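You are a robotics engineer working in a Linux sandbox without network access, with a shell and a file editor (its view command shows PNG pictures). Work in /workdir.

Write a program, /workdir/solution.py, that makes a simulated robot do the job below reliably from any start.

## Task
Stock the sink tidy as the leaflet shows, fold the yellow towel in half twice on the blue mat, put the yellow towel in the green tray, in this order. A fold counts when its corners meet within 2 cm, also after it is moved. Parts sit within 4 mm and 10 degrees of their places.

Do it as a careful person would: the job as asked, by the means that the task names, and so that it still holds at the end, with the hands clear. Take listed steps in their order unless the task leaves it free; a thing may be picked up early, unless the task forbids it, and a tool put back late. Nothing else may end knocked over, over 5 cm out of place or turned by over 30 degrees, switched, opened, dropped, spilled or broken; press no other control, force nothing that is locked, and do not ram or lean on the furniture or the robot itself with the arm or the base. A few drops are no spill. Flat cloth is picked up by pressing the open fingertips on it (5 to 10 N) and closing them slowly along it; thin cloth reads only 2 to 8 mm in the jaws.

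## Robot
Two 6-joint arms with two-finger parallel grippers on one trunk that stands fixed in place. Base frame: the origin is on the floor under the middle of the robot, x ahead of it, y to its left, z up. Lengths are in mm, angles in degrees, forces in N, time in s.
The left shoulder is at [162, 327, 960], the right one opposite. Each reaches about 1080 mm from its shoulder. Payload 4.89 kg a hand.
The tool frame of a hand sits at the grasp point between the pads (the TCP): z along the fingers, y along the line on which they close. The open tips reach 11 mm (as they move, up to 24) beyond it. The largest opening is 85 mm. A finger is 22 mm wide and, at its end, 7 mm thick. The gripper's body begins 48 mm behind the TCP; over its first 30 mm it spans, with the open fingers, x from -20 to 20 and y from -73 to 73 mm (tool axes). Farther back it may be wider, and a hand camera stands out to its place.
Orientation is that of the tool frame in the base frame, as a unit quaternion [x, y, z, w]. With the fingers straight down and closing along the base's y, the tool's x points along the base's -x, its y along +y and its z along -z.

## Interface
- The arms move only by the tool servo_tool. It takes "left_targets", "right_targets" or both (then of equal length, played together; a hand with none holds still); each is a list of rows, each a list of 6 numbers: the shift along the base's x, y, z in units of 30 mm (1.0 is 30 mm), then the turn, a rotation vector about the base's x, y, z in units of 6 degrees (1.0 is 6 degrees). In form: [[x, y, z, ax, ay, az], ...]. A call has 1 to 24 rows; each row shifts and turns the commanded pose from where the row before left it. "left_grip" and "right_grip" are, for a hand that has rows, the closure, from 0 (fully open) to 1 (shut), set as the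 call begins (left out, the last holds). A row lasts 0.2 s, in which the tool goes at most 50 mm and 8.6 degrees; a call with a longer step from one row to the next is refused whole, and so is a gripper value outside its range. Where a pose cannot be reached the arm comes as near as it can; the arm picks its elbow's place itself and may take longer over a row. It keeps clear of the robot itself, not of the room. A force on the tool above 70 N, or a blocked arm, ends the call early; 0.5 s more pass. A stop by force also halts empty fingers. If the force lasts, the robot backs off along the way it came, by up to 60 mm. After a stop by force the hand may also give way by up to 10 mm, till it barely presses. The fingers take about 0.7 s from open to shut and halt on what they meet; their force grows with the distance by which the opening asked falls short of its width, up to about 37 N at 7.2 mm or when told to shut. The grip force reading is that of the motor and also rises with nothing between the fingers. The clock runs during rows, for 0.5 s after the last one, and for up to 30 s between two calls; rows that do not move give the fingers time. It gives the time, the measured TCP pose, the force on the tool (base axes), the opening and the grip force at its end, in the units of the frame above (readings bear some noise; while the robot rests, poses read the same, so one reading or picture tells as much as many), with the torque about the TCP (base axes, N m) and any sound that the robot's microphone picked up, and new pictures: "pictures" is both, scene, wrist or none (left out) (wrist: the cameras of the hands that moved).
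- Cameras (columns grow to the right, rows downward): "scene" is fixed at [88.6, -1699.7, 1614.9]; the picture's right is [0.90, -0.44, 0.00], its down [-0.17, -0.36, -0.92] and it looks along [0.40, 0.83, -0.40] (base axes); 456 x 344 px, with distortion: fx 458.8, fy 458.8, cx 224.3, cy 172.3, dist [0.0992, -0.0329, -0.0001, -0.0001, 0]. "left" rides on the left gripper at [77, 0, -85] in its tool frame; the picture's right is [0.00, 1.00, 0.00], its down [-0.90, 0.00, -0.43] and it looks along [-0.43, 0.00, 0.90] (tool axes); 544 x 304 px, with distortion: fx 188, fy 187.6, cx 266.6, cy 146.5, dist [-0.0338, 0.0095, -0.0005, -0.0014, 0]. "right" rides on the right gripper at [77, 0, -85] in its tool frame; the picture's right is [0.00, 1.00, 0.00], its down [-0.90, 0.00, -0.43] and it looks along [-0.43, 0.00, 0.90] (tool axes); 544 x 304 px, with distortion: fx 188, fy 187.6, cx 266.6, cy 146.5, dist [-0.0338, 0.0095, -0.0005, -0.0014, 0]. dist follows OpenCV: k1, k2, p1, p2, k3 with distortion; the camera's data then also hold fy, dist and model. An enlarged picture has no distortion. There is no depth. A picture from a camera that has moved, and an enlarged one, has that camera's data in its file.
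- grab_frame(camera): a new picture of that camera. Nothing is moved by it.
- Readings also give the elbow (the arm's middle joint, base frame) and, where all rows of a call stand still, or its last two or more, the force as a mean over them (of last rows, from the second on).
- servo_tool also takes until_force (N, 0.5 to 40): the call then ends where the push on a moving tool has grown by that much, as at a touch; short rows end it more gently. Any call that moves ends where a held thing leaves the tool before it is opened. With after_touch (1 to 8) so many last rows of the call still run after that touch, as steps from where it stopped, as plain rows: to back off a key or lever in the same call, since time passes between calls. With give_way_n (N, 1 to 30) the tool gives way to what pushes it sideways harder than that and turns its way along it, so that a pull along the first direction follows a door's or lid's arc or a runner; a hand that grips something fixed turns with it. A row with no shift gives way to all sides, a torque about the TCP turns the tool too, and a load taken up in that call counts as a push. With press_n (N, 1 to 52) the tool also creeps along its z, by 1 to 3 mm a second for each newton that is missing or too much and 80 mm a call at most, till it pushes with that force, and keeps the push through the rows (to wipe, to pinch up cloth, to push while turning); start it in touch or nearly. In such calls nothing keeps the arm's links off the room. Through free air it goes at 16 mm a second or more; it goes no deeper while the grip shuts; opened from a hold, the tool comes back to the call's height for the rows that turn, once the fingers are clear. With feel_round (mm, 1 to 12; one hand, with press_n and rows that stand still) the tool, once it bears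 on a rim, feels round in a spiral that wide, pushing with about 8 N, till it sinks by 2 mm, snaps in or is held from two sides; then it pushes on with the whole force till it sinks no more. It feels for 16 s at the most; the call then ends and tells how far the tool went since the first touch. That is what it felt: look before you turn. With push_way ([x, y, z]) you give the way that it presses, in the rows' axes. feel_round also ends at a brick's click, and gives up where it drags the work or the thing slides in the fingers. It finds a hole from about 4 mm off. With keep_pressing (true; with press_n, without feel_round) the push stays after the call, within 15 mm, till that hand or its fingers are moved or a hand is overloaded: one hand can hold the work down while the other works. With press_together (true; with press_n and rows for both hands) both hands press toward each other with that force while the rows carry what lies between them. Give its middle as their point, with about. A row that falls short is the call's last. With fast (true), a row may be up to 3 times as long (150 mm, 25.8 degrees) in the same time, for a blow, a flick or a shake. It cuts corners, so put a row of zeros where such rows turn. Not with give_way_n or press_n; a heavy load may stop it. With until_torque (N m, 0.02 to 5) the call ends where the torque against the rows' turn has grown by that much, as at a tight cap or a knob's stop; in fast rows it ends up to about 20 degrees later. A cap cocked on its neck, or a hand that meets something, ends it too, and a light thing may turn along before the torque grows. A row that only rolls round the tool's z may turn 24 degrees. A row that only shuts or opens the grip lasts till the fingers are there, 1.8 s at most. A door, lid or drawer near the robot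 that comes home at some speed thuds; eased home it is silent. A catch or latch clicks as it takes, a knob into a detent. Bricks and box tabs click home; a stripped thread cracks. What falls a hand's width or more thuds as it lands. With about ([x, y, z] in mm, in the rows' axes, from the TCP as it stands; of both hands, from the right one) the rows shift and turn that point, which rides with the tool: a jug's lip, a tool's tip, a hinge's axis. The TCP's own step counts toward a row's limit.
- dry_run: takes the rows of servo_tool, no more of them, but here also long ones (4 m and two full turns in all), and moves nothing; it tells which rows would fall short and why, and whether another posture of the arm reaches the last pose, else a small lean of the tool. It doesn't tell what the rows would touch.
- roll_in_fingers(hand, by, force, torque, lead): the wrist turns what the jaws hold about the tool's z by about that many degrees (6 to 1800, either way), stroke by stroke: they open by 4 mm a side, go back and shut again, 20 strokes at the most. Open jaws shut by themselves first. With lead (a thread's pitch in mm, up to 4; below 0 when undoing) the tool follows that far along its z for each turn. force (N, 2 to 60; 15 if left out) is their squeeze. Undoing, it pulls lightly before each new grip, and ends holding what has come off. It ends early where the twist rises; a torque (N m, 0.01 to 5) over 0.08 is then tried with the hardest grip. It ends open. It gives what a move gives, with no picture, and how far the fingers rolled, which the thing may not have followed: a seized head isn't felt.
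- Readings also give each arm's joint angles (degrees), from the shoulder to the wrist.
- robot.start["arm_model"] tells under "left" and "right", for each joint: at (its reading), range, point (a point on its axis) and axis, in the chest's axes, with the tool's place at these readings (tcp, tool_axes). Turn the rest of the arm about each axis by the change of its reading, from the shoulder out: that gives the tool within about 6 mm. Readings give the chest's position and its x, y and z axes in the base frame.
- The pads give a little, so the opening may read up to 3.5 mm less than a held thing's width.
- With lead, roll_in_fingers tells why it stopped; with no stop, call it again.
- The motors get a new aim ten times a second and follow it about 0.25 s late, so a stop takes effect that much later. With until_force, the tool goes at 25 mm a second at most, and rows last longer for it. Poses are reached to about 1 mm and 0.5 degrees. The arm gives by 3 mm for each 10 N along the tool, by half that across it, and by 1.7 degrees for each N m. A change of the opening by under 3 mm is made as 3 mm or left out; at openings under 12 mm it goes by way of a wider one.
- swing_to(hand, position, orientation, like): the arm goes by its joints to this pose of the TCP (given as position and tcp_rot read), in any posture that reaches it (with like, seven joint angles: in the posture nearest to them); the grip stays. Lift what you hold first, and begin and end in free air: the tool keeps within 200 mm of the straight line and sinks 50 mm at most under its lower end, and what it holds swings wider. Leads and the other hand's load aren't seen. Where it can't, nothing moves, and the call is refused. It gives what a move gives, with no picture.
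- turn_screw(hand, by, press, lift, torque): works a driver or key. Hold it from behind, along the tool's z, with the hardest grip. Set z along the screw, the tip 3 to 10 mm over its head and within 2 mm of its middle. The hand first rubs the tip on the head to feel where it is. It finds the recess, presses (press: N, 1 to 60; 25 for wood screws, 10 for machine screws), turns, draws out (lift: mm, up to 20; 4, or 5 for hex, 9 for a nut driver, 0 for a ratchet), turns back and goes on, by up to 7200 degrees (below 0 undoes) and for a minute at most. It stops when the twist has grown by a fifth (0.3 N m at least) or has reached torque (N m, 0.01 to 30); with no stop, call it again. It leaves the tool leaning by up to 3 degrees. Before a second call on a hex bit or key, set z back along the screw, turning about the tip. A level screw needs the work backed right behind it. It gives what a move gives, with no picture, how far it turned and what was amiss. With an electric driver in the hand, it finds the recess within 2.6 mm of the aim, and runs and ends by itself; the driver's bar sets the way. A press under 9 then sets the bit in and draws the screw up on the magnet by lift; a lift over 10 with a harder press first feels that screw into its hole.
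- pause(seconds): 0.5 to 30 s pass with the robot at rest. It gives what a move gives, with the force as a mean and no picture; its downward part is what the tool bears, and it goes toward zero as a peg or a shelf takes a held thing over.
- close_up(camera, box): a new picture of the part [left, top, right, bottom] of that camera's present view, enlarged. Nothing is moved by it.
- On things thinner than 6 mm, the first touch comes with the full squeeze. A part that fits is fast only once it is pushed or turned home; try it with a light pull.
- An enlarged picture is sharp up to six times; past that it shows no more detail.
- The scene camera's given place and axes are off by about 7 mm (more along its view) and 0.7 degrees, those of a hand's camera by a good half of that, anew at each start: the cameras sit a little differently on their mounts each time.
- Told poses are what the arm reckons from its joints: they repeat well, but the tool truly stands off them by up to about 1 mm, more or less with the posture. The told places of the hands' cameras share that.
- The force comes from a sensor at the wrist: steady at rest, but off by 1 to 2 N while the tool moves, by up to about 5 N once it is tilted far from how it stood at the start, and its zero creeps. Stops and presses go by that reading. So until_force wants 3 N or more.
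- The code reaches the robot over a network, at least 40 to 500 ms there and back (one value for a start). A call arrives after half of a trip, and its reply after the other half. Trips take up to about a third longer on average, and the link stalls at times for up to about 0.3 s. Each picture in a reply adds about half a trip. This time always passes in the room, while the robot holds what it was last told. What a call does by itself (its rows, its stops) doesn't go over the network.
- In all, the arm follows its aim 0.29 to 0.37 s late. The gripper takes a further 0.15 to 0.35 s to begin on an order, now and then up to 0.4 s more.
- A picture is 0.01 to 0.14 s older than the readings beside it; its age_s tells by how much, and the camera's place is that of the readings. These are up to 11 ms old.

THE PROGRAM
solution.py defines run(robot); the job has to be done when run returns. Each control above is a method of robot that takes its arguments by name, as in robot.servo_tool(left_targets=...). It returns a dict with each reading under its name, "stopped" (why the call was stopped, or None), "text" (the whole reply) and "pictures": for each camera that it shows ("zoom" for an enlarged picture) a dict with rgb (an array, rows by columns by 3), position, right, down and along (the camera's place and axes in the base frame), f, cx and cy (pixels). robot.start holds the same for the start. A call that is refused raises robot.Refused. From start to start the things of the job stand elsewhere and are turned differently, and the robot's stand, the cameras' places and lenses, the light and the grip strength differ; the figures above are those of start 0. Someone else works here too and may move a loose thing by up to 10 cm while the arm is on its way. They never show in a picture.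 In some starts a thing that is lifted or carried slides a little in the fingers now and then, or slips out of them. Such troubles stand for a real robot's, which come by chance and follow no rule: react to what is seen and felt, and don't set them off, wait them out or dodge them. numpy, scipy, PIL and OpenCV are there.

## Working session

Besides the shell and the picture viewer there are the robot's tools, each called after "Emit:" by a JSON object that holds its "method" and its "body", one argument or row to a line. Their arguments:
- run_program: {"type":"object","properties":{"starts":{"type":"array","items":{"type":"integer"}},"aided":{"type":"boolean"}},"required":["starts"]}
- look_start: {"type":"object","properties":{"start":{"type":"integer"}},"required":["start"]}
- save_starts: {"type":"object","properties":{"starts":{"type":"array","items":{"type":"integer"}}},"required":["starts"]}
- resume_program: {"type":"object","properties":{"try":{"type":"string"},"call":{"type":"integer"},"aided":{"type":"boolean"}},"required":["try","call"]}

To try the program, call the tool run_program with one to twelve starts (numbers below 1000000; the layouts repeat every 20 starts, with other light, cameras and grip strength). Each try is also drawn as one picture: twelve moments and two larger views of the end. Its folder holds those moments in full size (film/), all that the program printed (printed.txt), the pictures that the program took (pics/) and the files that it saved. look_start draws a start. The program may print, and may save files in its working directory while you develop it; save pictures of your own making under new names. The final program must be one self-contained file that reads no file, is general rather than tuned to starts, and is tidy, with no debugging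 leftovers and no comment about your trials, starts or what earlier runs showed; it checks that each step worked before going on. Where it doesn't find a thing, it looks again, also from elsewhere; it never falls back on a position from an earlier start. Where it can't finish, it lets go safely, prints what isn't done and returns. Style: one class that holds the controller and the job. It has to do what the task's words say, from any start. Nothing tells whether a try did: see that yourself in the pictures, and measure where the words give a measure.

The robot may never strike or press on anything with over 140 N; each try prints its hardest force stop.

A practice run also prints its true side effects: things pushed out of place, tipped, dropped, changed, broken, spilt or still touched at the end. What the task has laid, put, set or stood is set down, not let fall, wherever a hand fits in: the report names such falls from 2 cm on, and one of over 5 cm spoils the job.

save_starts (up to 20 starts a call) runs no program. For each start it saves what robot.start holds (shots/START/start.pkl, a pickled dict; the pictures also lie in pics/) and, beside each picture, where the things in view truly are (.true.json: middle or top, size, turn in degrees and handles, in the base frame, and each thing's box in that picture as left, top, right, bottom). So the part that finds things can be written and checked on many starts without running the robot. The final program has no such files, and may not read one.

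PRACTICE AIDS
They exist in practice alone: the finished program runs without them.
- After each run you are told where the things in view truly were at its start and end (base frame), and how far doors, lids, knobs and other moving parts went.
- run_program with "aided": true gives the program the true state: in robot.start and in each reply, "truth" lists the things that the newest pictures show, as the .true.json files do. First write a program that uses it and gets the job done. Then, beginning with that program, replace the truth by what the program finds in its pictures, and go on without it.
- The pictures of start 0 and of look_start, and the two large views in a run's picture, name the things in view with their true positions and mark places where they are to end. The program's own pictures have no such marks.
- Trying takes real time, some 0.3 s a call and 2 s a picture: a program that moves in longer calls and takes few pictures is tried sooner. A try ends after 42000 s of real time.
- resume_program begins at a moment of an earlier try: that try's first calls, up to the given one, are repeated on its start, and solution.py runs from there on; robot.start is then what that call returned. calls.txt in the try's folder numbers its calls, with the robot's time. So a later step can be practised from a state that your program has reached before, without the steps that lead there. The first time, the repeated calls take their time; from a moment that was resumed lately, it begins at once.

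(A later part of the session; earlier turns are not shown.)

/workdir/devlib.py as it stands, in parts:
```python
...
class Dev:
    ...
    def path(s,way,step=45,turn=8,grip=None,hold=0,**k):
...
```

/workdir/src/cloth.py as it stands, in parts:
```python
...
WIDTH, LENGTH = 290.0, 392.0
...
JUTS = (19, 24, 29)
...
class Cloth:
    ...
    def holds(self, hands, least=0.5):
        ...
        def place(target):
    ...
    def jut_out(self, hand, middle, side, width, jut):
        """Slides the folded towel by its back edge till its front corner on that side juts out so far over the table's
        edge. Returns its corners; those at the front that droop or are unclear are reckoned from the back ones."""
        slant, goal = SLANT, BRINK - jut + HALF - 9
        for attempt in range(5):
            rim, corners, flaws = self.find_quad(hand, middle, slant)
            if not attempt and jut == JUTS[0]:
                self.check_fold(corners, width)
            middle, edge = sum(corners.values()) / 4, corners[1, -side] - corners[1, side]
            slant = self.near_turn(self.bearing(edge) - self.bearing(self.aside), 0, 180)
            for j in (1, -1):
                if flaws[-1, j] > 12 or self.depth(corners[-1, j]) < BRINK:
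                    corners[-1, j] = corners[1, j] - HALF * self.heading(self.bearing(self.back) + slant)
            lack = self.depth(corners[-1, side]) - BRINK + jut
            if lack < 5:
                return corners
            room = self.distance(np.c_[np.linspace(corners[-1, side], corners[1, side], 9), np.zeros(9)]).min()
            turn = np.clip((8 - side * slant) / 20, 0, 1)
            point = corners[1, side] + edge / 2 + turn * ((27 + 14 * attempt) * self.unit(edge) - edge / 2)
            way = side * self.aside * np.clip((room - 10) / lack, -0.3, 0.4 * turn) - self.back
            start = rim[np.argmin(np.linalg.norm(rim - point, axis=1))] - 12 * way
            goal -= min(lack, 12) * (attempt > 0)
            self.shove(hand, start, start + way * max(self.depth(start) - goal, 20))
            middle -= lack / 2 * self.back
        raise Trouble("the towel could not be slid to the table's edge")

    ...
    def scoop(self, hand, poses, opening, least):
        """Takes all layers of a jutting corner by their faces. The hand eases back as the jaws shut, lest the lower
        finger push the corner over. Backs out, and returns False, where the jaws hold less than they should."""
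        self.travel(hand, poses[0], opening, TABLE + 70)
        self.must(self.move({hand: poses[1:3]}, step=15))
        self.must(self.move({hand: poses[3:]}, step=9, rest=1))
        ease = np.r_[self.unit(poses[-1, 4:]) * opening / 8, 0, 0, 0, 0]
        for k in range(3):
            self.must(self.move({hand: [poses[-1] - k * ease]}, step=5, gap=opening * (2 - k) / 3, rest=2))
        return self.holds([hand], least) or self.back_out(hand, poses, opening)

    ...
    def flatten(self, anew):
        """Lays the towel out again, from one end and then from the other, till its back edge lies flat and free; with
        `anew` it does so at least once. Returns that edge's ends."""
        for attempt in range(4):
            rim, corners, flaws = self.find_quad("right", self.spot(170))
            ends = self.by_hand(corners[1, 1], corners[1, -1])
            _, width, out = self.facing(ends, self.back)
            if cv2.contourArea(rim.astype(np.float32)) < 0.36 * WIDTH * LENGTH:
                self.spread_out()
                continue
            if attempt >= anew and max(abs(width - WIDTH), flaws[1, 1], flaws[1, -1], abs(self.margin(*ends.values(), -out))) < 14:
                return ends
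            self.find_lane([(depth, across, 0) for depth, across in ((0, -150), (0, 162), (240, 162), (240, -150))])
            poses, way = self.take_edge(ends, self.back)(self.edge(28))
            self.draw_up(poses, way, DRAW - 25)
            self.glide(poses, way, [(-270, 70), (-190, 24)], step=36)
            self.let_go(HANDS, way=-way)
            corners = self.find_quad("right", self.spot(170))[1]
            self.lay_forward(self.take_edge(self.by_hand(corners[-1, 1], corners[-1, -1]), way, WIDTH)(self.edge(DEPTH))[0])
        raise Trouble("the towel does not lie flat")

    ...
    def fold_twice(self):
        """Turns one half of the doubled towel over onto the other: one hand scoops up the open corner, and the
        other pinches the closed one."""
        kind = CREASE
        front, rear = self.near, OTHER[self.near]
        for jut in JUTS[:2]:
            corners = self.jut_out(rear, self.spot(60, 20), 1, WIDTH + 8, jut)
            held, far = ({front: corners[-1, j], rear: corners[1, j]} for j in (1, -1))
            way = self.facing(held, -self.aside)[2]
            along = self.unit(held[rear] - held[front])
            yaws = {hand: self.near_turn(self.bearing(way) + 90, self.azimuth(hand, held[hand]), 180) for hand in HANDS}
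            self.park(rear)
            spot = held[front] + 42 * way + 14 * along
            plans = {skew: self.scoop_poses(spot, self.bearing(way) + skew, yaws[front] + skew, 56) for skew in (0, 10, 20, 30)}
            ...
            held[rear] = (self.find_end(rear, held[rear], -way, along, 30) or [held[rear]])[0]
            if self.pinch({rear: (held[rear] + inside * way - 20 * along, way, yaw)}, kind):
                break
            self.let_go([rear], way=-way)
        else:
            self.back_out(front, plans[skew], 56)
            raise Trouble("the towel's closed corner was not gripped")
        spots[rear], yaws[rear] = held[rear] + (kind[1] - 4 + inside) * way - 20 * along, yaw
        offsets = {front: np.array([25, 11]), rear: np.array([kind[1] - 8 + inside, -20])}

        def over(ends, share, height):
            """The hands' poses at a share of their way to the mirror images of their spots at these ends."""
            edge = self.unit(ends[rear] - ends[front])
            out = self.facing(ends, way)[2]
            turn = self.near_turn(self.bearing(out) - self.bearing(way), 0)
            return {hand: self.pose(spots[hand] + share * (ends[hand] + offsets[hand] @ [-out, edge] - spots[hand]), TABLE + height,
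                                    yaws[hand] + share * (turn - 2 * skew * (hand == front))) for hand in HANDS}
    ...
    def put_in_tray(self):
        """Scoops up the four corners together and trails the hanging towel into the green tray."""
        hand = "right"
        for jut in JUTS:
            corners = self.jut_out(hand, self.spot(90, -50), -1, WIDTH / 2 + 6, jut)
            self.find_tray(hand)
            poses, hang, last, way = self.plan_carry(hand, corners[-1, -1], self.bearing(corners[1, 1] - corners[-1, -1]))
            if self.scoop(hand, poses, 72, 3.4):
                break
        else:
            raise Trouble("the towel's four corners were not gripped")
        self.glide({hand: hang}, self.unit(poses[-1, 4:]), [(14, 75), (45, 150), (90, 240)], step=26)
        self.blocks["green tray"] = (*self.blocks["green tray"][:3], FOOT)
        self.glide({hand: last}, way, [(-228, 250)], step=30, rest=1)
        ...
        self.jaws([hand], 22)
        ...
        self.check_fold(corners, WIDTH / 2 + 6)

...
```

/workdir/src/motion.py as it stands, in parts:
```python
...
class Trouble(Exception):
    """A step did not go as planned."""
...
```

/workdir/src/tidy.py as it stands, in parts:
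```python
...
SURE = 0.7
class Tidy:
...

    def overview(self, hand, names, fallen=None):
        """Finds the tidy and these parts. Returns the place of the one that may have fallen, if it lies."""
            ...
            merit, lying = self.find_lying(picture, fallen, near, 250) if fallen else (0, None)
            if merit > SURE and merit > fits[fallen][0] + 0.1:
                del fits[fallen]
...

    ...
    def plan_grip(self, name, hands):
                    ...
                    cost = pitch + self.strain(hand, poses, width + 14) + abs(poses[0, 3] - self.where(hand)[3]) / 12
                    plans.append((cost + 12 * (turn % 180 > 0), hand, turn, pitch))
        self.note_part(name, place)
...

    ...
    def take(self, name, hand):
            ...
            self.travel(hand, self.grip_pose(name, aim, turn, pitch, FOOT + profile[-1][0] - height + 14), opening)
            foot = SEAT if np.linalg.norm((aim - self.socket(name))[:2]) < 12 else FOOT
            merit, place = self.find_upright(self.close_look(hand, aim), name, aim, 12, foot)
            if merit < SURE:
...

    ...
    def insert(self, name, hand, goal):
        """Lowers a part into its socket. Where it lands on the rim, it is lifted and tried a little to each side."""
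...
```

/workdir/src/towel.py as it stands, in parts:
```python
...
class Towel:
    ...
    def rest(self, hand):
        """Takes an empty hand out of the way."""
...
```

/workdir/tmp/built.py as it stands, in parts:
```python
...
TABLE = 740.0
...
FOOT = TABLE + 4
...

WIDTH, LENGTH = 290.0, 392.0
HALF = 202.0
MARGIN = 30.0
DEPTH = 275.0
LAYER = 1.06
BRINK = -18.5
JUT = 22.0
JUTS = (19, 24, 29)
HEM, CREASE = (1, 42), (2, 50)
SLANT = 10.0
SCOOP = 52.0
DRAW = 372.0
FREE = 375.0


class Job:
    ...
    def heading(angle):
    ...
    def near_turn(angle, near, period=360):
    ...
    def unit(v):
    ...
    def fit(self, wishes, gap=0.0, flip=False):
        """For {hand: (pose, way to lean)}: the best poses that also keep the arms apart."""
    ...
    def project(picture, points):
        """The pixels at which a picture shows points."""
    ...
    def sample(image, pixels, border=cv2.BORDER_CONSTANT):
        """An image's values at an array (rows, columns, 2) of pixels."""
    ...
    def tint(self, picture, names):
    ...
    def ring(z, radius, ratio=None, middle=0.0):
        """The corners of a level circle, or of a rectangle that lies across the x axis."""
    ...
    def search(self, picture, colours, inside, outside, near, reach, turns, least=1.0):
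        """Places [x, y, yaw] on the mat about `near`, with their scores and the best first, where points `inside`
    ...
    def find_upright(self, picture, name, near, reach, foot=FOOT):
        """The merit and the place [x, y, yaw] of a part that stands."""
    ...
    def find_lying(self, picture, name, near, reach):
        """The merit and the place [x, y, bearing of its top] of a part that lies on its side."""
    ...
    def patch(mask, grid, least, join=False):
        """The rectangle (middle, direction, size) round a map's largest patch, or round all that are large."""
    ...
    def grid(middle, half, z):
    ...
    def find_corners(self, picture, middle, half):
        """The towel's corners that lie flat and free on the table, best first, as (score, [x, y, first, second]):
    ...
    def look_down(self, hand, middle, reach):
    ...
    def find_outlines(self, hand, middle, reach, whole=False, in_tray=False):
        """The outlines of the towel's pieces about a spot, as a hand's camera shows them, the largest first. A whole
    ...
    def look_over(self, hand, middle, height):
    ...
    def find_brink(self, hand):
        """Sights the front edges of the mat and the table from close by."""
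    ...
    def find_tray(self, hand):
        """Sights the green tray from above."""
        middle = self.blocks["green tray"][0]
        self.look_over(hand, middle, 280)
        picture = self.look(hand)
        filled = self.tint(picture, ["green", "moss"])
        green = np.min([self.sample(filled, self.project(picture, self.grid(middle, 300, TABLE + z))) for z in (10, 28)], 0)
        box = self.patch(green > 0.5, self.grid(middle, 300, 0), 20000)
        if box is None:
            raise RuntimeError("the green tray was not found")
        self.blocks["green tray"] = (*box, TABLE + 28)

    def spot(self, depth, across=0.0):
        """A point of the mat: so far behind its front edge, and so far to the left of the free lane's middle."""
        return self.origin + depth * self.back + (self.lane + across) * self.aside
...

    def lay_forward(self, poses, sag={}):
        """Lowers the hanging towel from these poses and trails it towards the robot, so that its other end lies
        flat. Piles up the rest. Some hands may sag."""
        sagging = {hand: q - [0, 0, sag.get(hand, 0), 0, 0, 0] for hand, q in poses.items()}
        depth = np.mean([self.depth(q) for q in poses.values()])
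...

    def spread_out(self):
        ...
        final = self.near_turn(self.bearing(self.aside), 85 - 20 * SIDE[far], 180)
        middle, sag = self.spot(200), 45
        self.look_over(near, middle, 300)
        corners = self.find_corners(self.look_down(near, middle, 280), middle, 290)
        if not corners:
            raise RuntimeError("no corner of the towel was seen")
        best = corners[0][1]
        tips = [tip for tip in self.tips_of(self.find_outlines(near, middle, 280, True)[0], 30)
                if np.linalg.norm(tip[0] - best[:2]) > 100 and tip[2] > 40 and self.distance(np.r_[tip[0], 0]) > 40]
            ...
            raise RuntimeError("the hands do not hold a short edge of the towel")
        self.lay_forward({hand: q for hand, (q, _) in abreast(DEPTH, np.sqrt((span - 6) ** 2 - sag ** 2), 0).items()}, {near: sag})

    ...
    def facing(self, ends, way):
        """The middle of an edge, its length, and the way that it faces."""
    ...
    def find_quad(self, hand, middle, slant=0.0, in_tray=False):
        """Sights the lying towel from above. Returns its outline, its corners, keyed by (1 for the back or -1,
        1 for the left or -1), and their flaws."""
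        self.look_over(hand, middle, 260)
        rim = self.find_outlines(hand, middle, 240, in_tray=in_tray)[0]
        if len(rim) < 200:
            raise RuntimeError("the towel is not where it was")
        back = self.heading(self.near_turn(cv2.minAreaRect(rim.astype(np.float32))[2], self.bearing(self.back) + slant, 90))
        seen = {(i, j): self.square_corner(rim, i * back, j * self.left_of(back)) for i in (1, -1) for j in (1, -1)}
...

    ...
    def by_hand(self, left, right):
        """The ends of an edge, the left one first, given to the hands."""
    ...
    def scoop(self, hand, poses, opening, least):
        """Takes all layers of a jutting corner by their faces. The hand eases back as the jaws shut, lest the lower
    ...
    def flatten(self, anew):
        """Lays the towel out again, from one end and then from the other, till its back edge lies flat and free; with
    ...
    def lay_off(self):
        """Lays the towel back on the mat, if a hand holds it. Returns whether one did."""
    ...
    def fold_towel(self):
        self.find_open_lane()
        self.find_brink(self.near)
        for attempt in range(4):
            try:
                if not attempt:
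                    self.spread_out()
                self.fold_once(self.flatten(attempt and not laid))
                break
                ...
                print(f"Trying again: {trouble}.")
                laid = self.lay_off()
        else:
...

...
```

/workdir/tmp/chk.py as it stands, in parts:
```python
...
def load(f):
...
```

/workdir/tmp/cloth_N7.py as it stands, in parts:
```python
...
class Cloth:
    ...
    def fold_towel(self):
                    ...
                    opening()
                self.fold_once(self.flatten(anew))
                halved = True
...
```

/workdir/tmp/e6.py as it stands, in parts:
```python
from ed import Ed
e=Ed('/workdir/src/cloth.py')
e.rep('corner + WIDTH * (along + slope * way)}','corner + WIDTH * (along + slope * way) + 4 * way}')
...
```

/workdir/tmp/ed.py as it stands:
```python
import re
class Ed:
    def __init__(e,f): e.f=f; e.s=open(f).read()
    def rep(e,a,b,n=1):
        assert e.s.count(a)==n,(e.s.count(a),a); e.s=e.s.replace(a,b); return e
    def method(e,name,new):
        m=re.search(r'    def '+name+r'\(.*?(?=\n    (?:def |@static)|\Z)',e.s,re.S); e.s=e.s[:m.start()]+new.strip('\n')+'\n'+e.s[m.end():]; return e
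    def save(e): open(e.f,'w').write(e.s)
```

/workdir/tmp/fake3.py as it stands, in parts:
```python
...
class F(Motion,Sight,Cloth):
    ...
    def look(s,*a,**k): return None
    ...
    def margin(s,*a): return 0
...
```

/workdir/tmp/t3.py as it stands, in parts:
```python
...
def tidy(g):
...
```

```bash
cd /workdir && cp src/cloth.py tmp/cloth_N9.py && cp src/tidy.py tmp/tidy_N9.py && cat tmp/trial.py dev6.py && cat tmp/chk.py tmp/mg.py && ls runs | tail -5 && ls runs/075_475* | head -50
```

```text
class Dev(CLog,Job):
    def __init__(s,robot):
        Job.__init__(s,robot); s.setup(robot); s.v=0; s.say('VARIANT',s.v)
    def stock_tidy(s):
        try: super().stock_tidy()
        except Exception as e:
            s.say('FAIL',repr(e)[:80],traceback.format_exc()[-900:]); print('FAIL',repr(e)[:90]); s.park('left')
    def fold_towel(s):
        try: super().fold_towel()
        except Exception as e: s.say('FAIL',repr(e)[:80],traceback.format_exc()[-900:]); raise
    def land(s,poses,way,inset,lofty=None):
        super().land(poses,way,inset,lofty)
        if lofty: s.peek('landed',s.where(lofty)[:3]-[0,0,100],130)
def run(robot):
    (Dev if 'truth' in robot.start else Job)(robot).work()
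"""cloth logging harness: uses truth only for printing"""
from dev5 import *
from cloth import *
from devlib import index
class CLog(Log):
    C=None
    def wf(s,p):
        p=np.atleast_2d(p); d=p[:,:2]-s.spot(0); return np.c_[d@s.back,d@s.aside,p[:,2:3]-741]
    def corners(s):
        t=[t for t in s.truth or [] if t['name']=='yellow towel']
        if t: s.C=np.array(t[0]['own_corners']); s.op=t[0]['lies_open']; return s.C
    def peek(s,tag,p=None,half=230):
        if p is None: im=s.robot.grab_frame(camera='scene')['pictures']['scene']
        else:
            S=s.robot.start['pictures'].get('scene') or s.robot.grab_frame(camera='scene')['pictures']['scene']; u=s.project(S,np.array(p,float)); r=half*S['f']/np.linalg.norm(np.array(p)-S['position'])
            b=np.clip([u[0]-r,u[1]-r,u[0]+r,u[1]+r],0,[455,343,455,343]); im=s.robot.close_up(camera='scene',box=[int(x) for x in b])['pictures']['zoom']
        s.k+=1; cv2.imwrite(f'{s.k:03d}_{tag}.png',im['rgb'][:,:,::-1]); c=s.corners()
        if c is not None: s.say('PEEK',tag,I(s.wf(c)),s.op)
        return c
    def intool(s,h,c):
        q=s.where(h); return I(s.rotation(q).inv().apply(c-q[:3]))
    def find_corners(s,p,m,half):
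        r=super().find_corners(p,m,half); c=s.corners(); o=[]
        for sc,pl in r[:3]:
            if c is None: o.append((round(float(sc),2),)); continue
            d=np.linalg.norm(c[:,:2]-pl[:2],axis=1); i=d.argmin(); o.append((round(float(sc),2),f'c{i}',round(d[i]),int(c[i,2]-741),I(pl[2:]-s.bearing(s.back))))
        s.say('CORN',sys._getframe(1).f_code.co_name,o,'c2',c is not None and I(s.wf(c[2])[0])); return r
    def servo(s,**o):
        r=super().servo(**o)
        if 'press_n' in o:
            L=sys._getframe(2).f_locals
            s.say('   press',r['t'],[R1([s.where(h)[2]-TABLE,s.where(h)[4:]@L['grips'][h][1],r[h+'_finger_gap'],r[h+'_ft_force'][2],L['imbalance'](h)]) for h in L['grips']] if 'imbalance' in L else '')
        return r
    def pinch(s,grips,stages):
        r=super().pinch(grips,stages); s.say('PINCH',stages,{h[0]:(I(s.wf(s.where(h))[0]),I(s.where(h)[3:]),s.state[h+'_finger_gap']) for h in grips},'t',s.state['t'],'call',s.calls); return r
    def held(s,c,hands): return [(h[0],int(i),s.intool(h,c[i])) for h in hands for i in range(4) if np.linalg.norm(c[i]-s.where(h)[:3])<45]
    def glide(s,poses,way,path,**k):
        super().glide(poses,way,path,**k); who=sys._getframe(1).f_code.co_name
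        if who=='lay_forward' and path==[(0,417)] or who=='put_in_tray' and path[0][0]<0:
            c=s.peek(who+('_hang' if path[-1][1]>100 else '_down'),[*s.spot(50),780] if len(poses)>1 else s.where(next(iter(poses)))[:3]-[0,0,60],300 if len(poses)>1 else 200); s.say('HELD',c is not None and s.held(c,poses),'t',s.state['t'],'call',s.calls)
    def find_end(s,hand,near,way,side,reach):
        r=super().find_end(hand,near,way,side,reach); c=s.corners(); f=sys._getframe(1)
        while f.f_code.co_name in('sight_ends','<dictcomp>'): f=f.f_back
        p=near if r is None else r[0]
        s.say('END',f.f_code.co_name,hand[0],r is not None and (I(s.wf(p)[0]),round(r[1])),c is not None and [(i,I(s.wf(c[i])[0]-[*s.wf(p)[0],0])) for i in range(4) if np.linalg.norm(c[i,:2]-p)<60 and c[i,2]<775]); return r

    def find_tip(s,hand,near,way,reach=40,chord=22):
        r=super().find_tip(hand,near,way,reach,chord); c=s.corners(); who=sys._getframe(1).f_code.co_name; who=sys._getframe(2).f_code.co_name if who=='sight_ends' else who
        p=near if r is None else r[0]
        s.say('TIP',who,hand[0],r is not None and (I(s.wf(p)[0]),round(s.near_turn(r[1]-s.bearing(s.back),0)),round(r[2])),c is not None and [(i,I(s.wf(c[i])[0]-[*s.wf(p)[0],0])) for i in range(4) if np.linalg.norm(c[i,:2]-p)<60 and c[i,2]<785]); return r

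    def stretch(s,hand,shift):
        f0=[s.state[h+'_ft_force'] for h in HANDS]; r=super().stretch(hand,shift); f1=[s.state[h+'_ft_force'] for h in HANDS]; c=s.peek('taut',(s.where('left')+s.where('right'))[:3]/2-[0,0,190])
        s.say('TAUT',round(r),R1((np.array(f1)-f0)[:,:2]@s.unit(shift)),c is not None and [(int(i),s.intool(h,c[i])) for h in HANDS for i in [np.linalg.norm(c-s.where(h)[:3],axis=1).argmin()]]); return r

    def find_outlines(s,hand,middle,reach,whole=False,**k):
        o=super().find_outlines(hand,middle,reach,whole,**k); c=s.corners(); who=sys._getframe(1).f_code.co_name
        if c is not None and who not in('find_tip','find_end','sight_tail','<listcomp>'):
            D=lambda i,j: round(np.linalg.norm(c[i]-c[j]))
            s.say('SHEET',who,I(s.wf(c)),s.op,'d12,d03',D(1,2),D(0,3),'spread',max(D(i,j) for i in range(4) for j in range(4)),'t',s.state['t'],'call',s.calls)
        return o
    def lies_at(s,hand,spot):
        r=super().lies_at(hand,spot); c=s.corners(); s.say('LIES',r,{h[0]:s.state[h+'_finger_gap'] for h in HANDS},c is not None and I(s.wf(c)),'t',s.state['t'],'call',s.calls); return r
    def find_tray(s,hand):
        b=s.blocks['green tray']; super().find_tray(hand); a=s.blocks['green tray']; t=s.T.get('linen tray')
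        s.say('TRAY',[(I(x[0]-t['top'][:2]),round((x[1]-t['yaw'])%180-90,1),I(x[2])) for x in (b,a)] if t else (b,a))
    def shot(s,tag,h):
        rot,tcp=s.tool(h); z=Sight.look(s,h,rot.apply([(55,80,60),(55,-80,60),(-10,70,-15),(-10,-70,-15)])+tcp)
        s.k+=1; cv2.imwrite(f'{s.k:03d}_{tag}.png',z['rgb'][::-1,::-1,::-1]); c=s.corners()
        s.say('SHOT',tag,c is not None and I(s.wf(c)),c is not None and s.held(c,[h]),s.state[h+'_finger_gap'],I(s.wf(s.where(h))[0]),'t',s.state['t'],'call',s.calls)
    def scoop(s,hand,*a):
        r=super().scoop(hand,*a)
        if r: s.shot('scoop',hand)
        return r
    def back_out(s,hand,*a):
        s.shot('miss',hand); return super().back_out(hand,*a)
    def lay_off(s):
        s.peek('layoff'); s.say('LAYOFF',traceback.format_exc()[-200:].replace('\n',' ')); return super().lay_off()
    def find_brink(s,p):
        o=s.spot(0); super().find_brink(p); s.say('BRINK',R1(o),R1(s.spot(0)),round(s.bearing(s.back),1),round(float(s.ct),2))
    def find_quad(s,*a):
        r=super().find_quad(*a); s.say('QUAD',sys._getframe(1).f_code.co_name,[I([*s.wf(p)[0],min(r[2][k],99)]) for k,p in r[1].items()]); return r
    def find_lane(s,*c):
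        super().find_lane(*c); s.say('LANE',I(s.spot(140)))
    def sight_tail(s,tail,way):
        r=super().sight_tail(tail,way); c=s.corners()
        s.say('TAIL',{h[0]:I(s.wf(p)[0]) for h,p in r[0].items()},round(min(r[1],99),1),'ahead',[round((r[0][h]-tail[h])@way) for h in HANDS],c is not None and I(s.wf(c[:2]))); return r
# outlines and check_fold measures of all saved find_quad pictures
import sys,glob,pickle,re,ast,numpy as np
sys.path[:0]=['/workdir','/workdir/src']
from tidy import *
from cloth import *
class J(Motion,Sight,Tidy,Cloth):
    def look_over(s,*a): pass
    def look_down(s,*a): return s.pic
def load(f):
    D=pickle.load(open(f,'rb')); j=J(); vars(j).update(D['me']); j.pic=D['pic']; j.state=D['state']; j.T={t['name']:t for t in D['truth']}; return j
if __name__=='__main__':
    ims=[]
    for f in sys.argv[1:]:
        j=load(f); m=np.array(j.T['yellow towel']['centre'][:2]); tv=j.top_view(j.pic,m,170)
        rgb=j.sample(j.pic['rgb'],j.project(j.pic,j.grid(m,170,TABLE+2)))[:,:,::-1].copy()
        for c in j.T['yellow towel']['own_corners']: cv2.circle(rgb,tuple(int(x) for x in np.array(c[:2])-m+170),2,(0,0,255),-1)
        ims.append(np.vstack([rgb,(tv*255).astype(np.uint8)]))
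    cv2.imwrite('tmp/m.png',np.hstack(ims))
# margins of the towel in the tray: tail side (along a, b) and open side
import sys,glob,pickle,re,ast,numpy as np
sys.path[:0]=['/workdir','/workdir/src']
from tidy import *
from cloth import *
class J(Motion,Sight,Tidy,Cloth): pass
for run in sys.argv[1:]:
  for d in sorted(glob.glob(f'runs/{run}*')):
    L=open(d+'/log.txt').read().split('\n'); tq=[l for l in L if l.startswith('QUAD put')]
    if not tq: continue
    D=pickle.load(open(sorted(glob.glob(d+'/[0-9]*.pkl'))[-1],'rb')); j=J(); vars(j).update(D['me']); t=[t for t in D['truth'] if t['name']=='linen tray'][0]
    c1=np.array([t for t in D['truth'] if t['name']=='yellow towel'][0]['own_corners'])[1,:2]
    q=np.array(ast.literal_eval(re.search(r'(\[\[.*?\]\])',tq[0])[1]))[:,:2]; W=j.spot(0)+q[:,:1]*j.back+q[:,1:]*j.aside-t['top'][:2]
    u=j.heading(j.blocks['green tray'][1]); A=np.array([u,j.left_of(u)]); W=W@A.T; W*=-np.sign(A@(c1-t['top'][:2]))
    print(d[5:8],d[-3:],'tail',np.round([132,99.5]-W.max(0)),'open',np.round([132,99.5]+W.min(0)))
075_start474
075_start475
075_start476
075_start477
075_start478ls: cannot access 'runs/075_475*': No such file or directory
```

```bash
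cd /workdir && cat dev5.py | head -70; ls runs/075_start475 | head -80; grep -n "QUAD flatten\|SHEET find_quad" runs/075_start475/log.txt | cut -c1-220 | head -12
```

```text
"""logging harness: uses truth only for printing"""
import sys; sys.path[:0]=['/workdir','/workdir/src']
from tidy import *
import pickle,traceback
I=lambda a: np.round(a).astype(int).tolist()
R1=lambda a: np.round(a,1).tolist()
NM=dict(zip(PARTS,('small dish soap bottle','wooden palm brush','black sink stopper','blue scouring block','pink soap bar')))
class Spy:
    def __init__(s,robot,job): s.r=robot; s.job=job; s.start=robot.start; s.Refused=robot.Refused
    def __getattr__(s,k):
        def f(**a):
            r=getattr(s.r,k)(**a); s.job.calls+=1
            for t in r.get('truth') or []: s.job.T[t['name']]=t
            if r.get('truth') is not None and r.get('pictures'): s.job.truth=r['truth']
            if k=='servo_tool' and (r['stopped'] or 'feel_round' in a or 'sound' in r['text'] or 'reach' in r['text']):
                s.job.say('   !',r['t'],(r['stopped'] or '')[:70],[l[:200] for l in r['text'].split('\n') if not l.startswith(('left_','right_','t:','chest','left joints','right joints','stopped'))][:4])
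            return r
        return f
class Log:
    def setup(s,robot):
        s.calls=0; s.T={}; s.k=0; s.truth=None; s.log=open('log.txt','w'); s.robot=Spy(robot,s); s.state=dict(robot.start); s.blocks={}; s.parts={}; s.homes={}; s.mounts={h:(np.zeros(4),-1) for h in HANDS}; s.gains={}
    def say(s,*a): print(*a,file=s.log,flush=True)
    def look(s,hand,points=None,raw=False):
        p=super().look(hand,points,raw); s.k+=1; who=sys._getframe(1).f_code.co_name
        f=sys._getframe(1)
        while who in('close_look','look_down','find_outlines','<listcomp>','find_tip','sight_ends','find_end','lies_at','<dictcomp>'): f=f.f_back; who=f.f_code.co_name
        name=f'{s.k:03d}_{who}{hand[0]}'; p['name']=name
        pickle.dump({'pic':p,'state':{k:v for k,v in s.state.items() if k not in('pictures','arm_model')},'truth':s.truth,'me':{k:v for k,v in vars(s).items() if k in('near','back','aside','origin','blocks','tidy','parts','lane','gains','mounts')}},open(name+'.pkl','wb'))
        s.say(' pic',name,'call',s.calls); return p
    def move(s,ways,step=46,gap=None,**k):
        P=s.spread(ways,step); n=len(next(iter(P.values()))); g=gap if gap is not None else 30
        w=[(h[0],I([x.min() for x in s.room(h,P[h],g)])) for h in P]; ap=s.apart(*[P[h] if h in P else np.repeat(s.where(h)[None],n,0) for h in HANDS],g).min()
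        r=super().move(ways,step,gap,**k); e=R1([np.linalg.norm((s.where(h)-ways[h][-1])[:3]) for h in ways])
        s.say('  mv',sys._getframe(1).f_code.co_name,s.state['t'],{h[0]:I(ways[h][-1]) for h in ways},w,'ap',round(ap),'err',e,'gap',[s.state[h+'_finger_gap'] for h in HANDS],(r or '')[:40])
        return r
    def err(s,name,place,add=0):
        t=s.T.get(name)
        if t is None or place is None: return place if place is None else I(place)
        d=place[:2]-t['centre'][:2]; a=s.heading(s.T['white sink tidy']['yaw']+90) if 'white sink tidy' in s.T else np.array([1,0])
        return R1([d@a,d@[-a[1],a[0]],(place[2]-t['yaw']-90+90)%180-90])
    def find_upright(s,picture,name,near,reach,foot=FOOT):
        r=super().find_upright(picture,name,near,reach,foot); s.say('   part',name,s.err(NM[name],r[1]),'merit',round(float(r[0]),2)); return r
    def find_lying(s,picture,name,near,reach):
        r=super().find_lying(picture,name,near,reach); t=s.T.get(NM[name],{}); s.say('   lying',name,s.err(NM[name],r[1]),I(r[1]),'merit',round(float(r[0]),2),'tilt',t.get('tilt'),t.get('foot_top_z')); return r
    def find_tidy(s,*a):
        r=super().find_tidy(*a); s.say('   tidy',s.err('white sink tidy',r),'score',round(float(s.ct),2)); return r
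    def see_socket(s,name,picture):
        try: super().see_socket(name,picture)
        finally:
            t=s.T.get('white sink tidy'); a=s.heading(t['yaw']+90); d=s.socket(name)[:2]-t['centre'][:2]
            s.say('   socket',name,R1([d@a-PARTS[name][5],d@[-a[1],a[0]],(s.tidy[2]-t['yaw'])%180-90]),round(float(s.ct),2))
    def survey(s):
        super().survey(); s.say('survey back',np.round(s.back,3),'origin',I(s.origin),{k:(I(v[0]),round(v[1]),I(v[2])) for k,v in s.blocks.items() if isinstance(k,str)},'')
    def take(s,name,hand):
        r=super().take(name,hand); s.say('TOOK',name,r,s.state[hand+'_finger_gap'],s.state[hand+'_grasp_force']); return r
    def jaws(s,hands,gap,rows=1):
        super().jaws(hands,gap,rows); s.say('  jaws',gap,[(s.state[h+'_finger_gap'],s.state[h+'_grasp_force']) for h in hands])
    def bias(s):
        s.nb=getattr(s,'nb',0)+1; b=3*s.heading(s.nb*100); s.say('BIAS',R1(b)); return np.r_[b,0,0,0,0]
    def seated(s,name,hand):
        r=super().seated(name,hand); t=s.T.get(NM[name]); w=s.T.get('white sink tidy')
        if t and w:
            a=s.heading(w['yaw']+90); d=np.array(t['centre'][:2])-w['centre'][:2]; s.say('SEATED',name,r,R1([d@a-PARTS[name][5],d@[-a[1],a[0]]]),t['foot_top_z'],t['tilt'],'t',s.state['t'])
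        return r
    def snap(s,*a):
        r=super().snap(*a); s.ct=r[1]; return r
    def calibrate(s,hand):
        super().calibrate(hand); s.say('   mount',hand,R1(s.mounts[hand][0]),round(float(s.mounts[hand][1]),2),round(float(s.ct),2))
001_calibratel.pkl
002_surveyl.pkl
003_calibrater.pkl
004_surveyr.pkl
005_surveyl.pkl
006_surveyr.pkl
007_calibratel.pkl
008_overviewl.pkl
009_takel.pkl
010_putl.pkl
011_seatedl.pkl
012_takel.pkl
013_putl.pkl
014_seatedl.pkl
015_takel.pkl
016_putl.pkl
017_seatedl.pkl
018_takel.pkl
019_putl.pkl
020_seatedl.pkl
021_takel.pkl
022_putl.pkl
023_seatedl.pkl
024_calibratel.pkl
025_find_brinkl.pkl
026_spread_outl.pkl
027_spread_outl.pkl
028_straddlel.pkl
029_take_firstr.pkl
030_taut.png
031_lay_forward_hang.png
032_find_quadr.pkl
033_take_edgel.pkl
034_take_edger.pkl
035_find_quadr.pkl
036_take_edgel.pkl
037_take_edger.pkl
038_lay_forward_hang.png
039_find_quadr.pkl
040_take_edgel.pkl
041_take_edger.pkl
042_sight_tailr.pkl
043_sight_taill.pkl
044_sight_tailr.pkl
045_sight_taill.pkl
046_find_quadr.pkl
047_scoop.png
048_fold_twicer.pkl
049_landed.png
050_find_quadr.pkl
051_find_quadr.pkl
052_find_quadr.pkl
053_find_quadr.pkl
054_find_trayr.pkl
055_miss.png
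056_find_quadr.pkl
057_find_quadr.pkl
058_find_quadr.pkl
059_find_quadr.pkl
060_find_trayr.pkl
061_scoop.png
062_put_in_tray_hang.png
063_put_in_tray_down.png
064_find_quadr.pkl
065_layoff.png
calls.txt
film
film.png
log.txt
pics
printed.txt
solution.py
165:SHEET find_quad [[79, 145, 7], [81, -141, 4], [212, -180, 0], [249, 97, 0]] 0.53 d12,d03 137 177 spread 351 t 196.4 call 112
166:QUAD flatten [[250, 111, 8], [225, -182, 2], [58, 134, 25], [-12, -141, 4]]
196:SHEET find_quad [[19, 157, 0], [21, -140, 12], [217, -144, 5], [205, 139, 16]] 0.65 d12,d03 196 188 spread 360 t 246.4 call 138
197:QUAD flatten [[282, 154, 7], [280, -148, 1], [15, 153, 2], [12, -142, 2]]
225:SHEET find_quad [[43, 146, 13], [44, -143, 20], [229, -137, 0], [237, 145, 9]] 0.53 d12,d03 186 194 spread 347 t 288.6 call 161
226:QUAD flatten [[238, 150, 3], [240, -140, 5], [16, 144, 4], [32, -153, 2]]
267:SHEET find_quad [[-36, 147, 4], [20, -141, 9], [53, -125, 3], [-35, 132, 5]] 0.49 d12,d03 37 15 spread 294 t 362.2 call 196
299:SHEET find_quad [[19, -142, 8], [14, -145, 0], [29, -139, 3], [13, -143, 8]] 0.25 d12,d03 16 6 spread 17 t 420.5 call 224
308:SHEET find_quad [[-6, -137, 8], [-10, -142, 1], [5, -134, 4], [-12, -139, 8]] 0.25 d12,d03 17 6 spread 18 t 431.8 call 230
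317:SHEET find_quad [[-17, -138, 8], [-21, -141, 0], [-6, -133, 4], [-23, -139, 8]] 0.25 d12,d03 17 6 spread 18 t 442.3 call 236
326:SHEET find_quad [[-27, -137, 9], [-30, -141, -3], [-16, -134, 5], [-33, -138, 7]] 0.25 d12,d03 18 6 spread 18 t 452.7 call 242
342:SHEET find_quad [[-23, -143, 10], [-24, -147, 0], [-8, -139, 4], [-27, -145, 10]] 0.25 d12,d03 18 4 spread 21 t 477.8 call 255
```

```bash
cd /workdir && cat > tmp/pe.py <<'E'
# per-end margins at flatten's sightings
import sys,glob,pickle,re,ast,numpy as np
sys.path[:0]=['/workdir','/workdir/src','/workdir/tmp']
from chk import *
for run in sys.argv[1:]:
  for d in sorted(glob.glob(f'runs/{run}*')):
    try: L=open(d+'/log.txt').read().split('\n')
    except: continue
    last=None
    for i,l in enumerate(L):
        if l.startswith(' pic') and 'find_quad' in l: pic=l.split()[1]
        if l.startswith('QUAD flatten'): last=pic
    if not last: continue
    j=load(d+'/'+last+'.pkl')
    try: rim,c,fl=j.find_quad('right',j.spot(170))
    except Exception as e: print(d,e); continue
    C=np.array(j.T['yellow towel']['own_corners'])
    ends=j.by_hand(c[1,1],c[1,-1]); _,w,out=j.facing(ends,j.back)
    a,b=c[1,1],c[1,-1]; u=j.unit(b-a); o=[]
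    for p,s in((a,u),(b,-u)):
        k=np.linalg.norm(C[:,:2]-p,axis=1).argmin()
        o+= [f'c{k} true {(C[k,:2]-p)@out:5.0f} {(C[k,:2]-p)@s:4.0f} z{C[k,2]-741:3.0f} m {j.margin(p+5*s,p+70*s,-out):4.0f} side {j.margin(p-5*out,p-70*out,s):4.0f}']
    f1=[l for l in L if l.startswith('SHEET find_quad')]
    k=[i for i,l in enumerate(L) if l.startswith('QUAD jut')]
    dd=re.search(r'd12,d03 (\d+ \d+)',L[k[0]-1])[1] if k and 'd12' in L[k[0]-1] else ''
    print(d[5:8],d[-3:],' | '.join(o),'all',j.margin(a,b,-out),'fold1',dd)
E
python3 tmp/pe.py 066 07 2>&1 | tail -90
```

```text
066 380 c3 true   -10    5 z 13 m    3 side   -2 | c2 true     2    0 z  0 m    0 side    0 all 0.0 fold1 9 15
066 381 c3 true   -11    3 z 12 m    2 side   -1 | c2 true     1    0 z  0 m    0 side    0 all 0.0 fold1 8 18
066 383 c3 true    -8    6 z 12 m    1 side   -1 | c2 true    -0   -4 z  0 m    0 side   -1 all -1.0 fold1 6 15
066 385 c3 true    -8    2 z 12 m    3 side   -4 | c2 true     6    0 z  0 m   -2 side    1 all -1.0 fold1 5 16
066 386 c3 true    -7    4 z 12 m    2 side   -1 | c2 true     3   -1 z  0 m    0 side   -1 all 0.0 fold1 7 12
066 387 c3 true    -6    6 z 12 m    2 side    0 | c2 true     2   -2 z  0 m    1 side   -1 all 0.0 fold1 5 13
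066 388 c3 true   -10    2 z 12 m    2 side   -2 | c2 true     1    2 z  0 m    0 side    0 all 0.0 fold1 15 16
066 389 c3 true    -9   11 z 12 m    2 side    0 | c2 true     2   -4 z  0 m    1 side   -1 all 0.0 fold1 10 14
066 391 c3 true    -6   10 z 11 m    0 side    1 | c2 true   -11   -1 z  0 m  -16 side   -3 all -3.0 fold1 13 17
066 393 c3 true   -16    4 z 13 m    5 side   -5 | c2 true     4    1 z  0 m   -2 side    0 all -1.0 fold1 11 12
066 395 c3 true   -11    5 z 13 m    2 side   -1 | c2 true     2    1 z  0 m    0 side   -1 all 0.0 fold1 5 12
066 398 c3 true   -10    7 z 12 m    2 side    0 | c2 true    -1   -3 z  0 m    1 side   -1 all 0.0 fold1 7 16
070 420 c3 true    -9    1 z 12 m    2 side   -2 | c2 true     2    2 z  0 m   -1 side    0 all 0.0 fold1 10 16
070 421 c0 true   -53    2 z  3 m   11 side    7 | c2 true   -62   22 z  0 m   10 side    2 all 10.0 fold1 
070 423 c3 true   -12    7 z 13 m    3 side   -1 | c2 true    -1   -4 z  0 m    0 side   -1 all 0.0 fold1 4 13
070 425 c3 true    -9    3 z 12 m    3 side   -3 | c2 true     3    1 z  0 m   -1 side    0 all -1.0 fold1 14 13
070 427 c0 true   -50  -19 z  0 m   -3 side   19 | c2 true   -38    7 z  1 m  -24 side   -4 all -12.0 fold1 
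070 428 c3 true   -10    2 z 13 m    3 side   -2 | c2 true     2    2 z  0 m   -1 side    0 all 0.0 fold1 11 10
070 431 c3 true    -8    4 z 12 m    2 side   -1 | c2 true     2    0 z  0 m    1 side   -1 all 1.0 fold1 9 11
070 433 c3 true    -8    5 z 12 m    2 side    0 | c2 true     2   -1 z  0 m    1 side   -1 all 0.0 fold1 5 15
070 435 c3 true    -7   10 z 15 m    1 side    0 | c2 true     2    1 z  2 m    0 side    4 all -1.0 fold1 8 12
070 436 c3 true   -12    6 z 13 m    4 side   -3 | c2 true     7   -0 z  0 m   -2 side    1 all -1.0 fold1 7 15
070 437 c3 true   -13    8 z 13 m    3 side   -3 | c2 true     4   -4 z  0 m   -1 side    0 all 0.0 fold1 10 12
070 439 c0 true   -75   -3 z  1 m  -12 side    4 | c1 true   -85   24 z  5 m   -2 side   11 all 23.0 fold1 
071 441 c3 true    -8    5 z 12 m    2 side   -1 | c2 true     4   -1 z  0 m    0 side   -1 all 0.0 fold1 8 16
071 442 c3 true    -8    5 z 12 m    1 side    0 | c2 true    -1   -2 z  0 m    1 side   -1 all 0.0 fold1 6 15
071 444 c3 true    -8    6 z 14 m    3 side   -3 | c2 true     7   -0 z  0 m   -1 side    0 all 0.0 fold1 7 15
071 445 c3 true   -15    2 z 13 m    5 side   -7 | c2 true     7    4 z  0 m   -4 side    2 all -1.0 fold1 21 16
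071 446 c3 true   -10    7 z 13 m    3 side   -2 | c2 true     2   -4 z  0 m   -1 side    0 all -1.0 fold1 5 10
071 447 c3 true    -7    8 z 12 m    2 side    0 | c2 true     3   -6 z  0 m    1 side   -3 all 0.0 fold1 12 12
071 448 c3 true   -12    5 z 12 m    4 side   -3 | c2 true     3   -3 z  0 m   -1 side   -1 all 0.0 fold1 9 12
071 449 c3 true    -6    7 z 12 m    1 side    0 | c2 true     1   -3 z  0 m    1 side   -2 all 0.0 fold1 4 12
071 451 c3 true    -7    7 z 12 m    2 side    0 | c2 true     1   -4 z  0 m    1 side   -1 all 0.0 fold1 4 10
071 453 c3 true    -8    6 z 13 m    2 side    0 | c2 true    -1   -2 z  0 m    1 side   -1 all 0.0 fold1 7 13
071 455 c3 true    -8    9 z 13 m    2 side    0 | c2 true     1   -4 z  0 m    0 side    0 all 0.0 fold1 11 13
071 459 c3 true    -7    6 z 12 m    1 side   -1 | c2 true     1   -4 z  0 m    1 side   -2 all 0.0 fold1 11 12
075 460 c3 true    -9    9 z 11 m    2 side    1 | c2 true     4    5 z  0 m    1 side   -3 all 3.0 fold1 7 22
075 461 c3 true    -8    7 z 12 m    1 side   -1 | c2 true     0   -5 z  0 m    0 side   -1 all 0.0 fold1 12 13
075 463 c3 true    -6    6 z 12 m    1 side    0 | c2 true     4   -2 z  0 m    0 side   -2 all 0.0 fold1 16 12
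075 470 c3 true    -7    5 z 12 m    1 side    0 | c2 true     1   -1 z  0 m    0 side   -1 all -1.0 fold1 10 15
075 471 c3 true    -8    2 z 12 m    1 side   -1 | c2 true     1   -0 z  0 m    0 side   -1 all -1.0 fold1 6 14
075 472 c3 true   -13    3 z 13 m    4 side   -4 | c2 true     4    4 z  0 m   -1 side    1 all 1.0 fold1 4 14
075 473 c3 true   -15   10 z 13 m    3 side   -2 | c2 true     2   -3 z  0 m    0 side   -1 all 0.0 fold1 11 12
075 474 c3 true    -6    8 z 12 m    1 side    0 | c2 true     4   -6 z  0 m    0 side   -2 all 0.0 fold1 5 10
075 475 c3 true    -1    6 z  9 m   -1 side   -1 | c2 true   -11    3 z  0 m  -16 side   -2 all -3.0 fold1 37 15
075 476 c3 true    -8    8 z 13 m    2 side   -1 | c2 true     5   -5 z  0 m    0 side   -1 all 0.0 fold1 8 21
075 477 c3 true    -8    7 z 13 m    1 side    0 | c2 true     2   -2 z  0 m    1 side   -2 all 0.0 fold1 13 11
075 478 c3 true    -7    8 z 12 m    2 side   -1 | c2 true     2   -5 z  0 m    0 side   -1 all -1.0 fold1 12 14
```

```bash
cd /workdir && cat > tmp/e1.py <<'E'
import sys; sys.path.insert(0,'/workdir/tmp')
from ed import Ed
e=Ed('/workdir/src/tidy.py')
e.rep("cost + 12 * (turn % 180 > 0)","cost + abs(self.near_turn(turn, 0)) / 3")
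e.rep('''    def overview(self''','''    def floor(self, place):
        """The height at which a part stands there: in the brown tray, or on the mat."""
        middle, angle, size, _ = self.blocks["brown tray"]
        return FOOT if all(np.abs((place[:2] - middle) @ self.heading(np.array([angle, angle + 90]))) < np.divide(size, 2)) else TABLE

    def overview(self''')
e.rep('''            if merit > SURE and merit > fits''','''            if fallen and self.floor(self.homes[fallen]) == TABLE:
                home = np.r_[self.homes[fallen][:2], tidy[2]]
                picture = self.look(hand, self.ring(FOOT, 170) + [*home[:2], 0])
                fits[fallen] = max(fits[fallen], self.find_upright(picture, fallen, home, 150, TABLE), key=lambda fit: fit[0])
                merit, lying = max((merit, lying), self.find_lying(picture, fallen, home, 150), key=lambda fit: fit[0])
            if merit > SURE and merit > fits''')
e.rep("[:2]) < 12 else FOOT\n","[:2]) < 12 else self.floor(aim)\n")
e.save()
e=Ed('/workdir/src/cloth.py')
e.rep('''            if attempt >= anew and max(abs(width - WIDTH), flaws[1, 1], flaws[1, -1], abs(self.margin(*ends.values(), -out))) < 14:
''','''            rolled = max(abs(self.margin(end, (3 * end + other) / 4, -out)) for end, other in itertools.permutations(ends.values()))
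            if attempt >= anew and max(abs(width - WIDTH), flaws[1, 1], flaws[1, -1]) < 14 and rolled < 10:
''')
e.rep('''HALF - 9
        for attempt in range(5):''','''HALF - 9
        for attempt in range(8):''')
e.rep("(27 + 14 * attempt)","(27 + 14 * (attempt % 4))")
e.rep('''        return self.holds([hand], least) or self.back_out''','''        return least < self.state[hand + "_finger_gap"] < 7.5 or self.back_out''')
e.rep("Backs out, and returns False, where the jaws hold less than they should.","Backs out, and returns False, where the jaws hold too little or a buckled layer.")
e.rep("for jut in JUTS[:2]:","for jut in JUTS:")
e.rep("np.array([25, 11])","np.array([23, 11])")
e.save()
E
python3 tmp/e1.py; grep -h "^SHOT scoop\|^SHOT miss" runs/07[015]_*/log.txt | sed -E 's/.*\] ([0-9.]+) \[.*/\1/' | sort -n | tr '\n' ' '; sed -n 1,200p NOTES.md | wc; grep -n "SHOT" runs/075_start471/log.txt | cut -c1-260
```

```text
0.0 0.0 2.3 2.3 2.3 2.3 2.4 2.4 2.4 2.4 2.4 2.4 2.5 2.5 2.5 2.5 2.6 2.7 2.7 2.8 2.8 2.8 2.8 2.8 2.8 2.8 2.8 2.9 2.9 2.9 2.9 2.9 3.1 3.1 3.2 3.2 3.2 3.6 3.6 3.6 3.8 3.9 3.9 3.9 3.9 4.0 4.0 4.0 4.0 4.0 4.0 4.0 4.0 4.0 4.0 4.0 4.1 4.3 4.4 4.4 4.4 4.5 4.5 4.5 5.3 12.9 72.0 72.4 72.4      82    2246   13042
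219:SHOT scoop [[-40, 143, 38], [9, -142, 5], [9, -146, 9], [-37, 134, 33]] [('l', 0, [7, 6, -29]), ('l', 3, [6, 4, -18])] 12.9 [-28, 119, 25] t 260.5 call 154
271:SHOT scoop [[-23, -137, 45], [-30, -124, 43], [-30, -127, 45], [-10, -152, 40]] [('r', 0, [-22, 2, -23]), ('r', 1, [-8, -1, -24]), ('r', 2, [-11, 0, -26]), ('r', 3, [-41, 3, -14])] 4.5 [-14, -111, 29] t 336.3 call 195
```

```bash
cd /workdir && cat > tmp/e2.py <<'E'
import sys; sys.path.insert(0,'/workdir/tmp')
from ed import Ed
e=Ed('/workdir/src/cloth.py')
e.rep('''WIDTH, LENGTH = 290.0, 392.0
HALF = 202.0
MARGIN = 30.0
DEPTH = 275.0
LAYER = 1.06
BRINK = -18.5
JUT = 22.0
JUTS = (19, 24, 29)
HEM, CREASE = (1, 42), (2, 50)
SLANT = 10.0
SCOOP = 52.0
DRAW = 372.0
FREE = 375.0
''','''# The towel: its size, its length when doubled, how far its white lines run from the hem, and its thickness.
WIDTH, LENGTH, HALF, MARGIN, LAYER = 290.0, 392.0, 202.0, 30.0, 1.06
# Depths count from the mat's front edge: that of the table's edge, and that at which the towel is hung up.
BRINK, DEPTH = -18.5, 275.0
# How far the towel's corner is laid over the table's edge, and at which slant; how far it is slid over it for
# each attempt at a scoop; and the lean of the fingers in a scoop.
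JUT, SLANT, JUTS, SCOOP = 22.0, 10.0, (19, 24, 29), 52.0
# The kinds of pinch: the layers that they take, and the opening at which they begin.
HEM, CREASE = (1, 42), (2, 50)
# How far the hands draw the towel to lay its lower end flat, and its length from them to that end.
DRAW, FREE = 372.0, 375.0
''')
e.rep('''        middle = self.blocks["green tray"][0]
        self.look_over(hand, middle, 280)
        picture = self.look(hand)
        filled = self.tint(picture, ["green", "moss"])
        green = np.min([self.sample(filled, self.project(picture, self.grid(middle, 300, TABLE + z))) for z in (10, 28)], 0)
        box = self.patch(green > 0.5, self.grid(middle, 300, 0), 20000)
        if box is None:
            raise Trouble("the green tray was not found")
        self.blocks["green tray"] = (*box, TABLE + 28)
''','''        middle = self.blocks["green tray"][0]
        for shift, height in ((0, 280), (-60, 360)):
            self.look_over(hand, middle + shift * self.back, height)
            picture = self.look(hand)
            filled = self.tint(picture, ["green", "moss"])
            green = [self.sample(filled, self.project(picture, self.grid(middle, 300, TABLE + z))) for z in (10, 28)]
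            box = self.patch(np.min(green, 0) > 0.5, self.grid(middle, 300, 0), 20000)
            if box:
                self.blocks["green tray"] = (*box, TABLE + 28)
                return
        raise Trouble("the green tray was not found")
''')
e.rep('''        self.look_over(hand, middle, 260)
        rim = self.find_outlines(hand, middle, 240, in_tray=in_tray)[0]
        if len(rim) < 200:
            raise Trouble("the towel is not where it was")
''','''        for height, reach in ((260, 240), (380, 400)):
            self.look_over(hand, middle, height)
            rim = self.find_outlines(hand, middle, reach, in_tray=in_tray)[0]
            if len(rim) >= 200:
                break
        else:
            raise Trouble("the towel was not found")
''')
e.rep('''        middle, sag = self.spot(200), 45
        self.look_over(near, middle, 300)
        corners = self.find_corners(self.look_down(near, middle, 280), middle, 290)
        if not corners:
            raise Trouble("no corner of the towel was seen")
        best = corners[0][1]
''','''        for middle, height in ((self.spot(200), 300), (self.spot(140), 380)):
            self.look_over(near, middle, height)
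            corners = self.find_corners(self.look_down(near, middle, 280), middle, 290)
            if corners:
                break
        else:
            raise Trouble("no corner of the towel was seen")
        best, sag = corners[0][1], 45
''')
e.rep("0).items()}, {near: sag})","0).items()}, sag)")
e.rep("def lay_forward(self, poses, sag={}):","def lay_forward(self, poses, sag=0):")
e.rep("Piles up the rest. Some hands may sag.","Piles up the rest. The near hand starts lower by `sag`.")
e.rep("sag.get(hand, 0)","sag * (hand == self.near)")
e.rep('''        self.find_brink(self.near)
        for attempt in range(4):''','''        self.find_brink(self.near)
        anew = False
        for attempt in range(4):''')
e.rep("self.flatten(attempt and not laid)","self.flatten(anew)")
e.rep("laid = self.lay_off()","anew = not self.lay_off()")
e.save()
E
python3 tmp/e2.py && python3 build.py tmp/built.py && awk '{l=length($0); if(l>120)a++; if(l>130)b++; if(l>140)c++} END{print NR,a,b,c}' tmp/built.py; python3 -c "import black" ; python3 -c "import autopep8"; python3 -c "import yapf"; python3 - <<'E'
import ast,re
s=open('/workdir/tmp/built.py').read(); t=ast.parse(s)
c=[n for n in t.body if isinstance(n,ast.ClassDef)][0]
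for f in c.body:
    if isinstance(f,ast.FunctionDef):
        n=len(re.findall(r'self\.'+f.name+r'\b',s))
        if n==0: print('unused',f.name)
        names=[x for x in ast.walk(f) if isinstance(x,ast.Name)]
        st={x.id for x in names if isinstance(x.ctx,ast.Store)}|{a.arg for a in f.args.args}; ld={x.id for x in names if isinstance(x.ctx,ast.Load)}
        u=st-ld-{'_','self'}
        if u: print('unused var',f.name,u)
print('nodoc',[f.name for f in c.body if isinstance(f,ast.FunctionDef) and not ast.get_docstring(f)])
for n in t.body:
    if isinstance(n,ast.Assign):
        for x in ast.walk(n.targets[0]):
            if isinstance(x,ast.Name) and len(re.findall(r'\b'+x.id+r'\b',s))<2: print('unused const',x.id)
E
```

```text
1654 92 37 8
unused __init__
unused work
nodoc ['__init__', 'work', 'heading', 'bearing', 'near_turn', 'unit', 'left_of', 'pose', 'rotation', 'tool', 'where', 'servo', 'must', 'laden', 'jaws', 'tint', 'tidy_outline', 'socket', 'note_part', 'note_tidy', 'grip_pose', 'close_look', 'leave', 'seated', 'stock_tidy', 'grid', 'look_down', 'look_over', 'depth', 'over', 'load', 'holds', 'let_go', 'scoop_cost', 'back_out', 'find_open_lane', 'fold_towel']Traceback (most recent call last):
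  File "<string>", line 1, in <module>
    import black
ModuleNotFoundError: No module named 'black'
Traceback (most recent call last):
  File "<string>", line 1, in <module>
    import autopep8
ModuleNotFoundError: No module named 'autopep8'
Traceback (most recent call last):
  File "<string>", line 1, in <module>
    import yapf
ModuleNotFoundError: No module named 'yapf'
```

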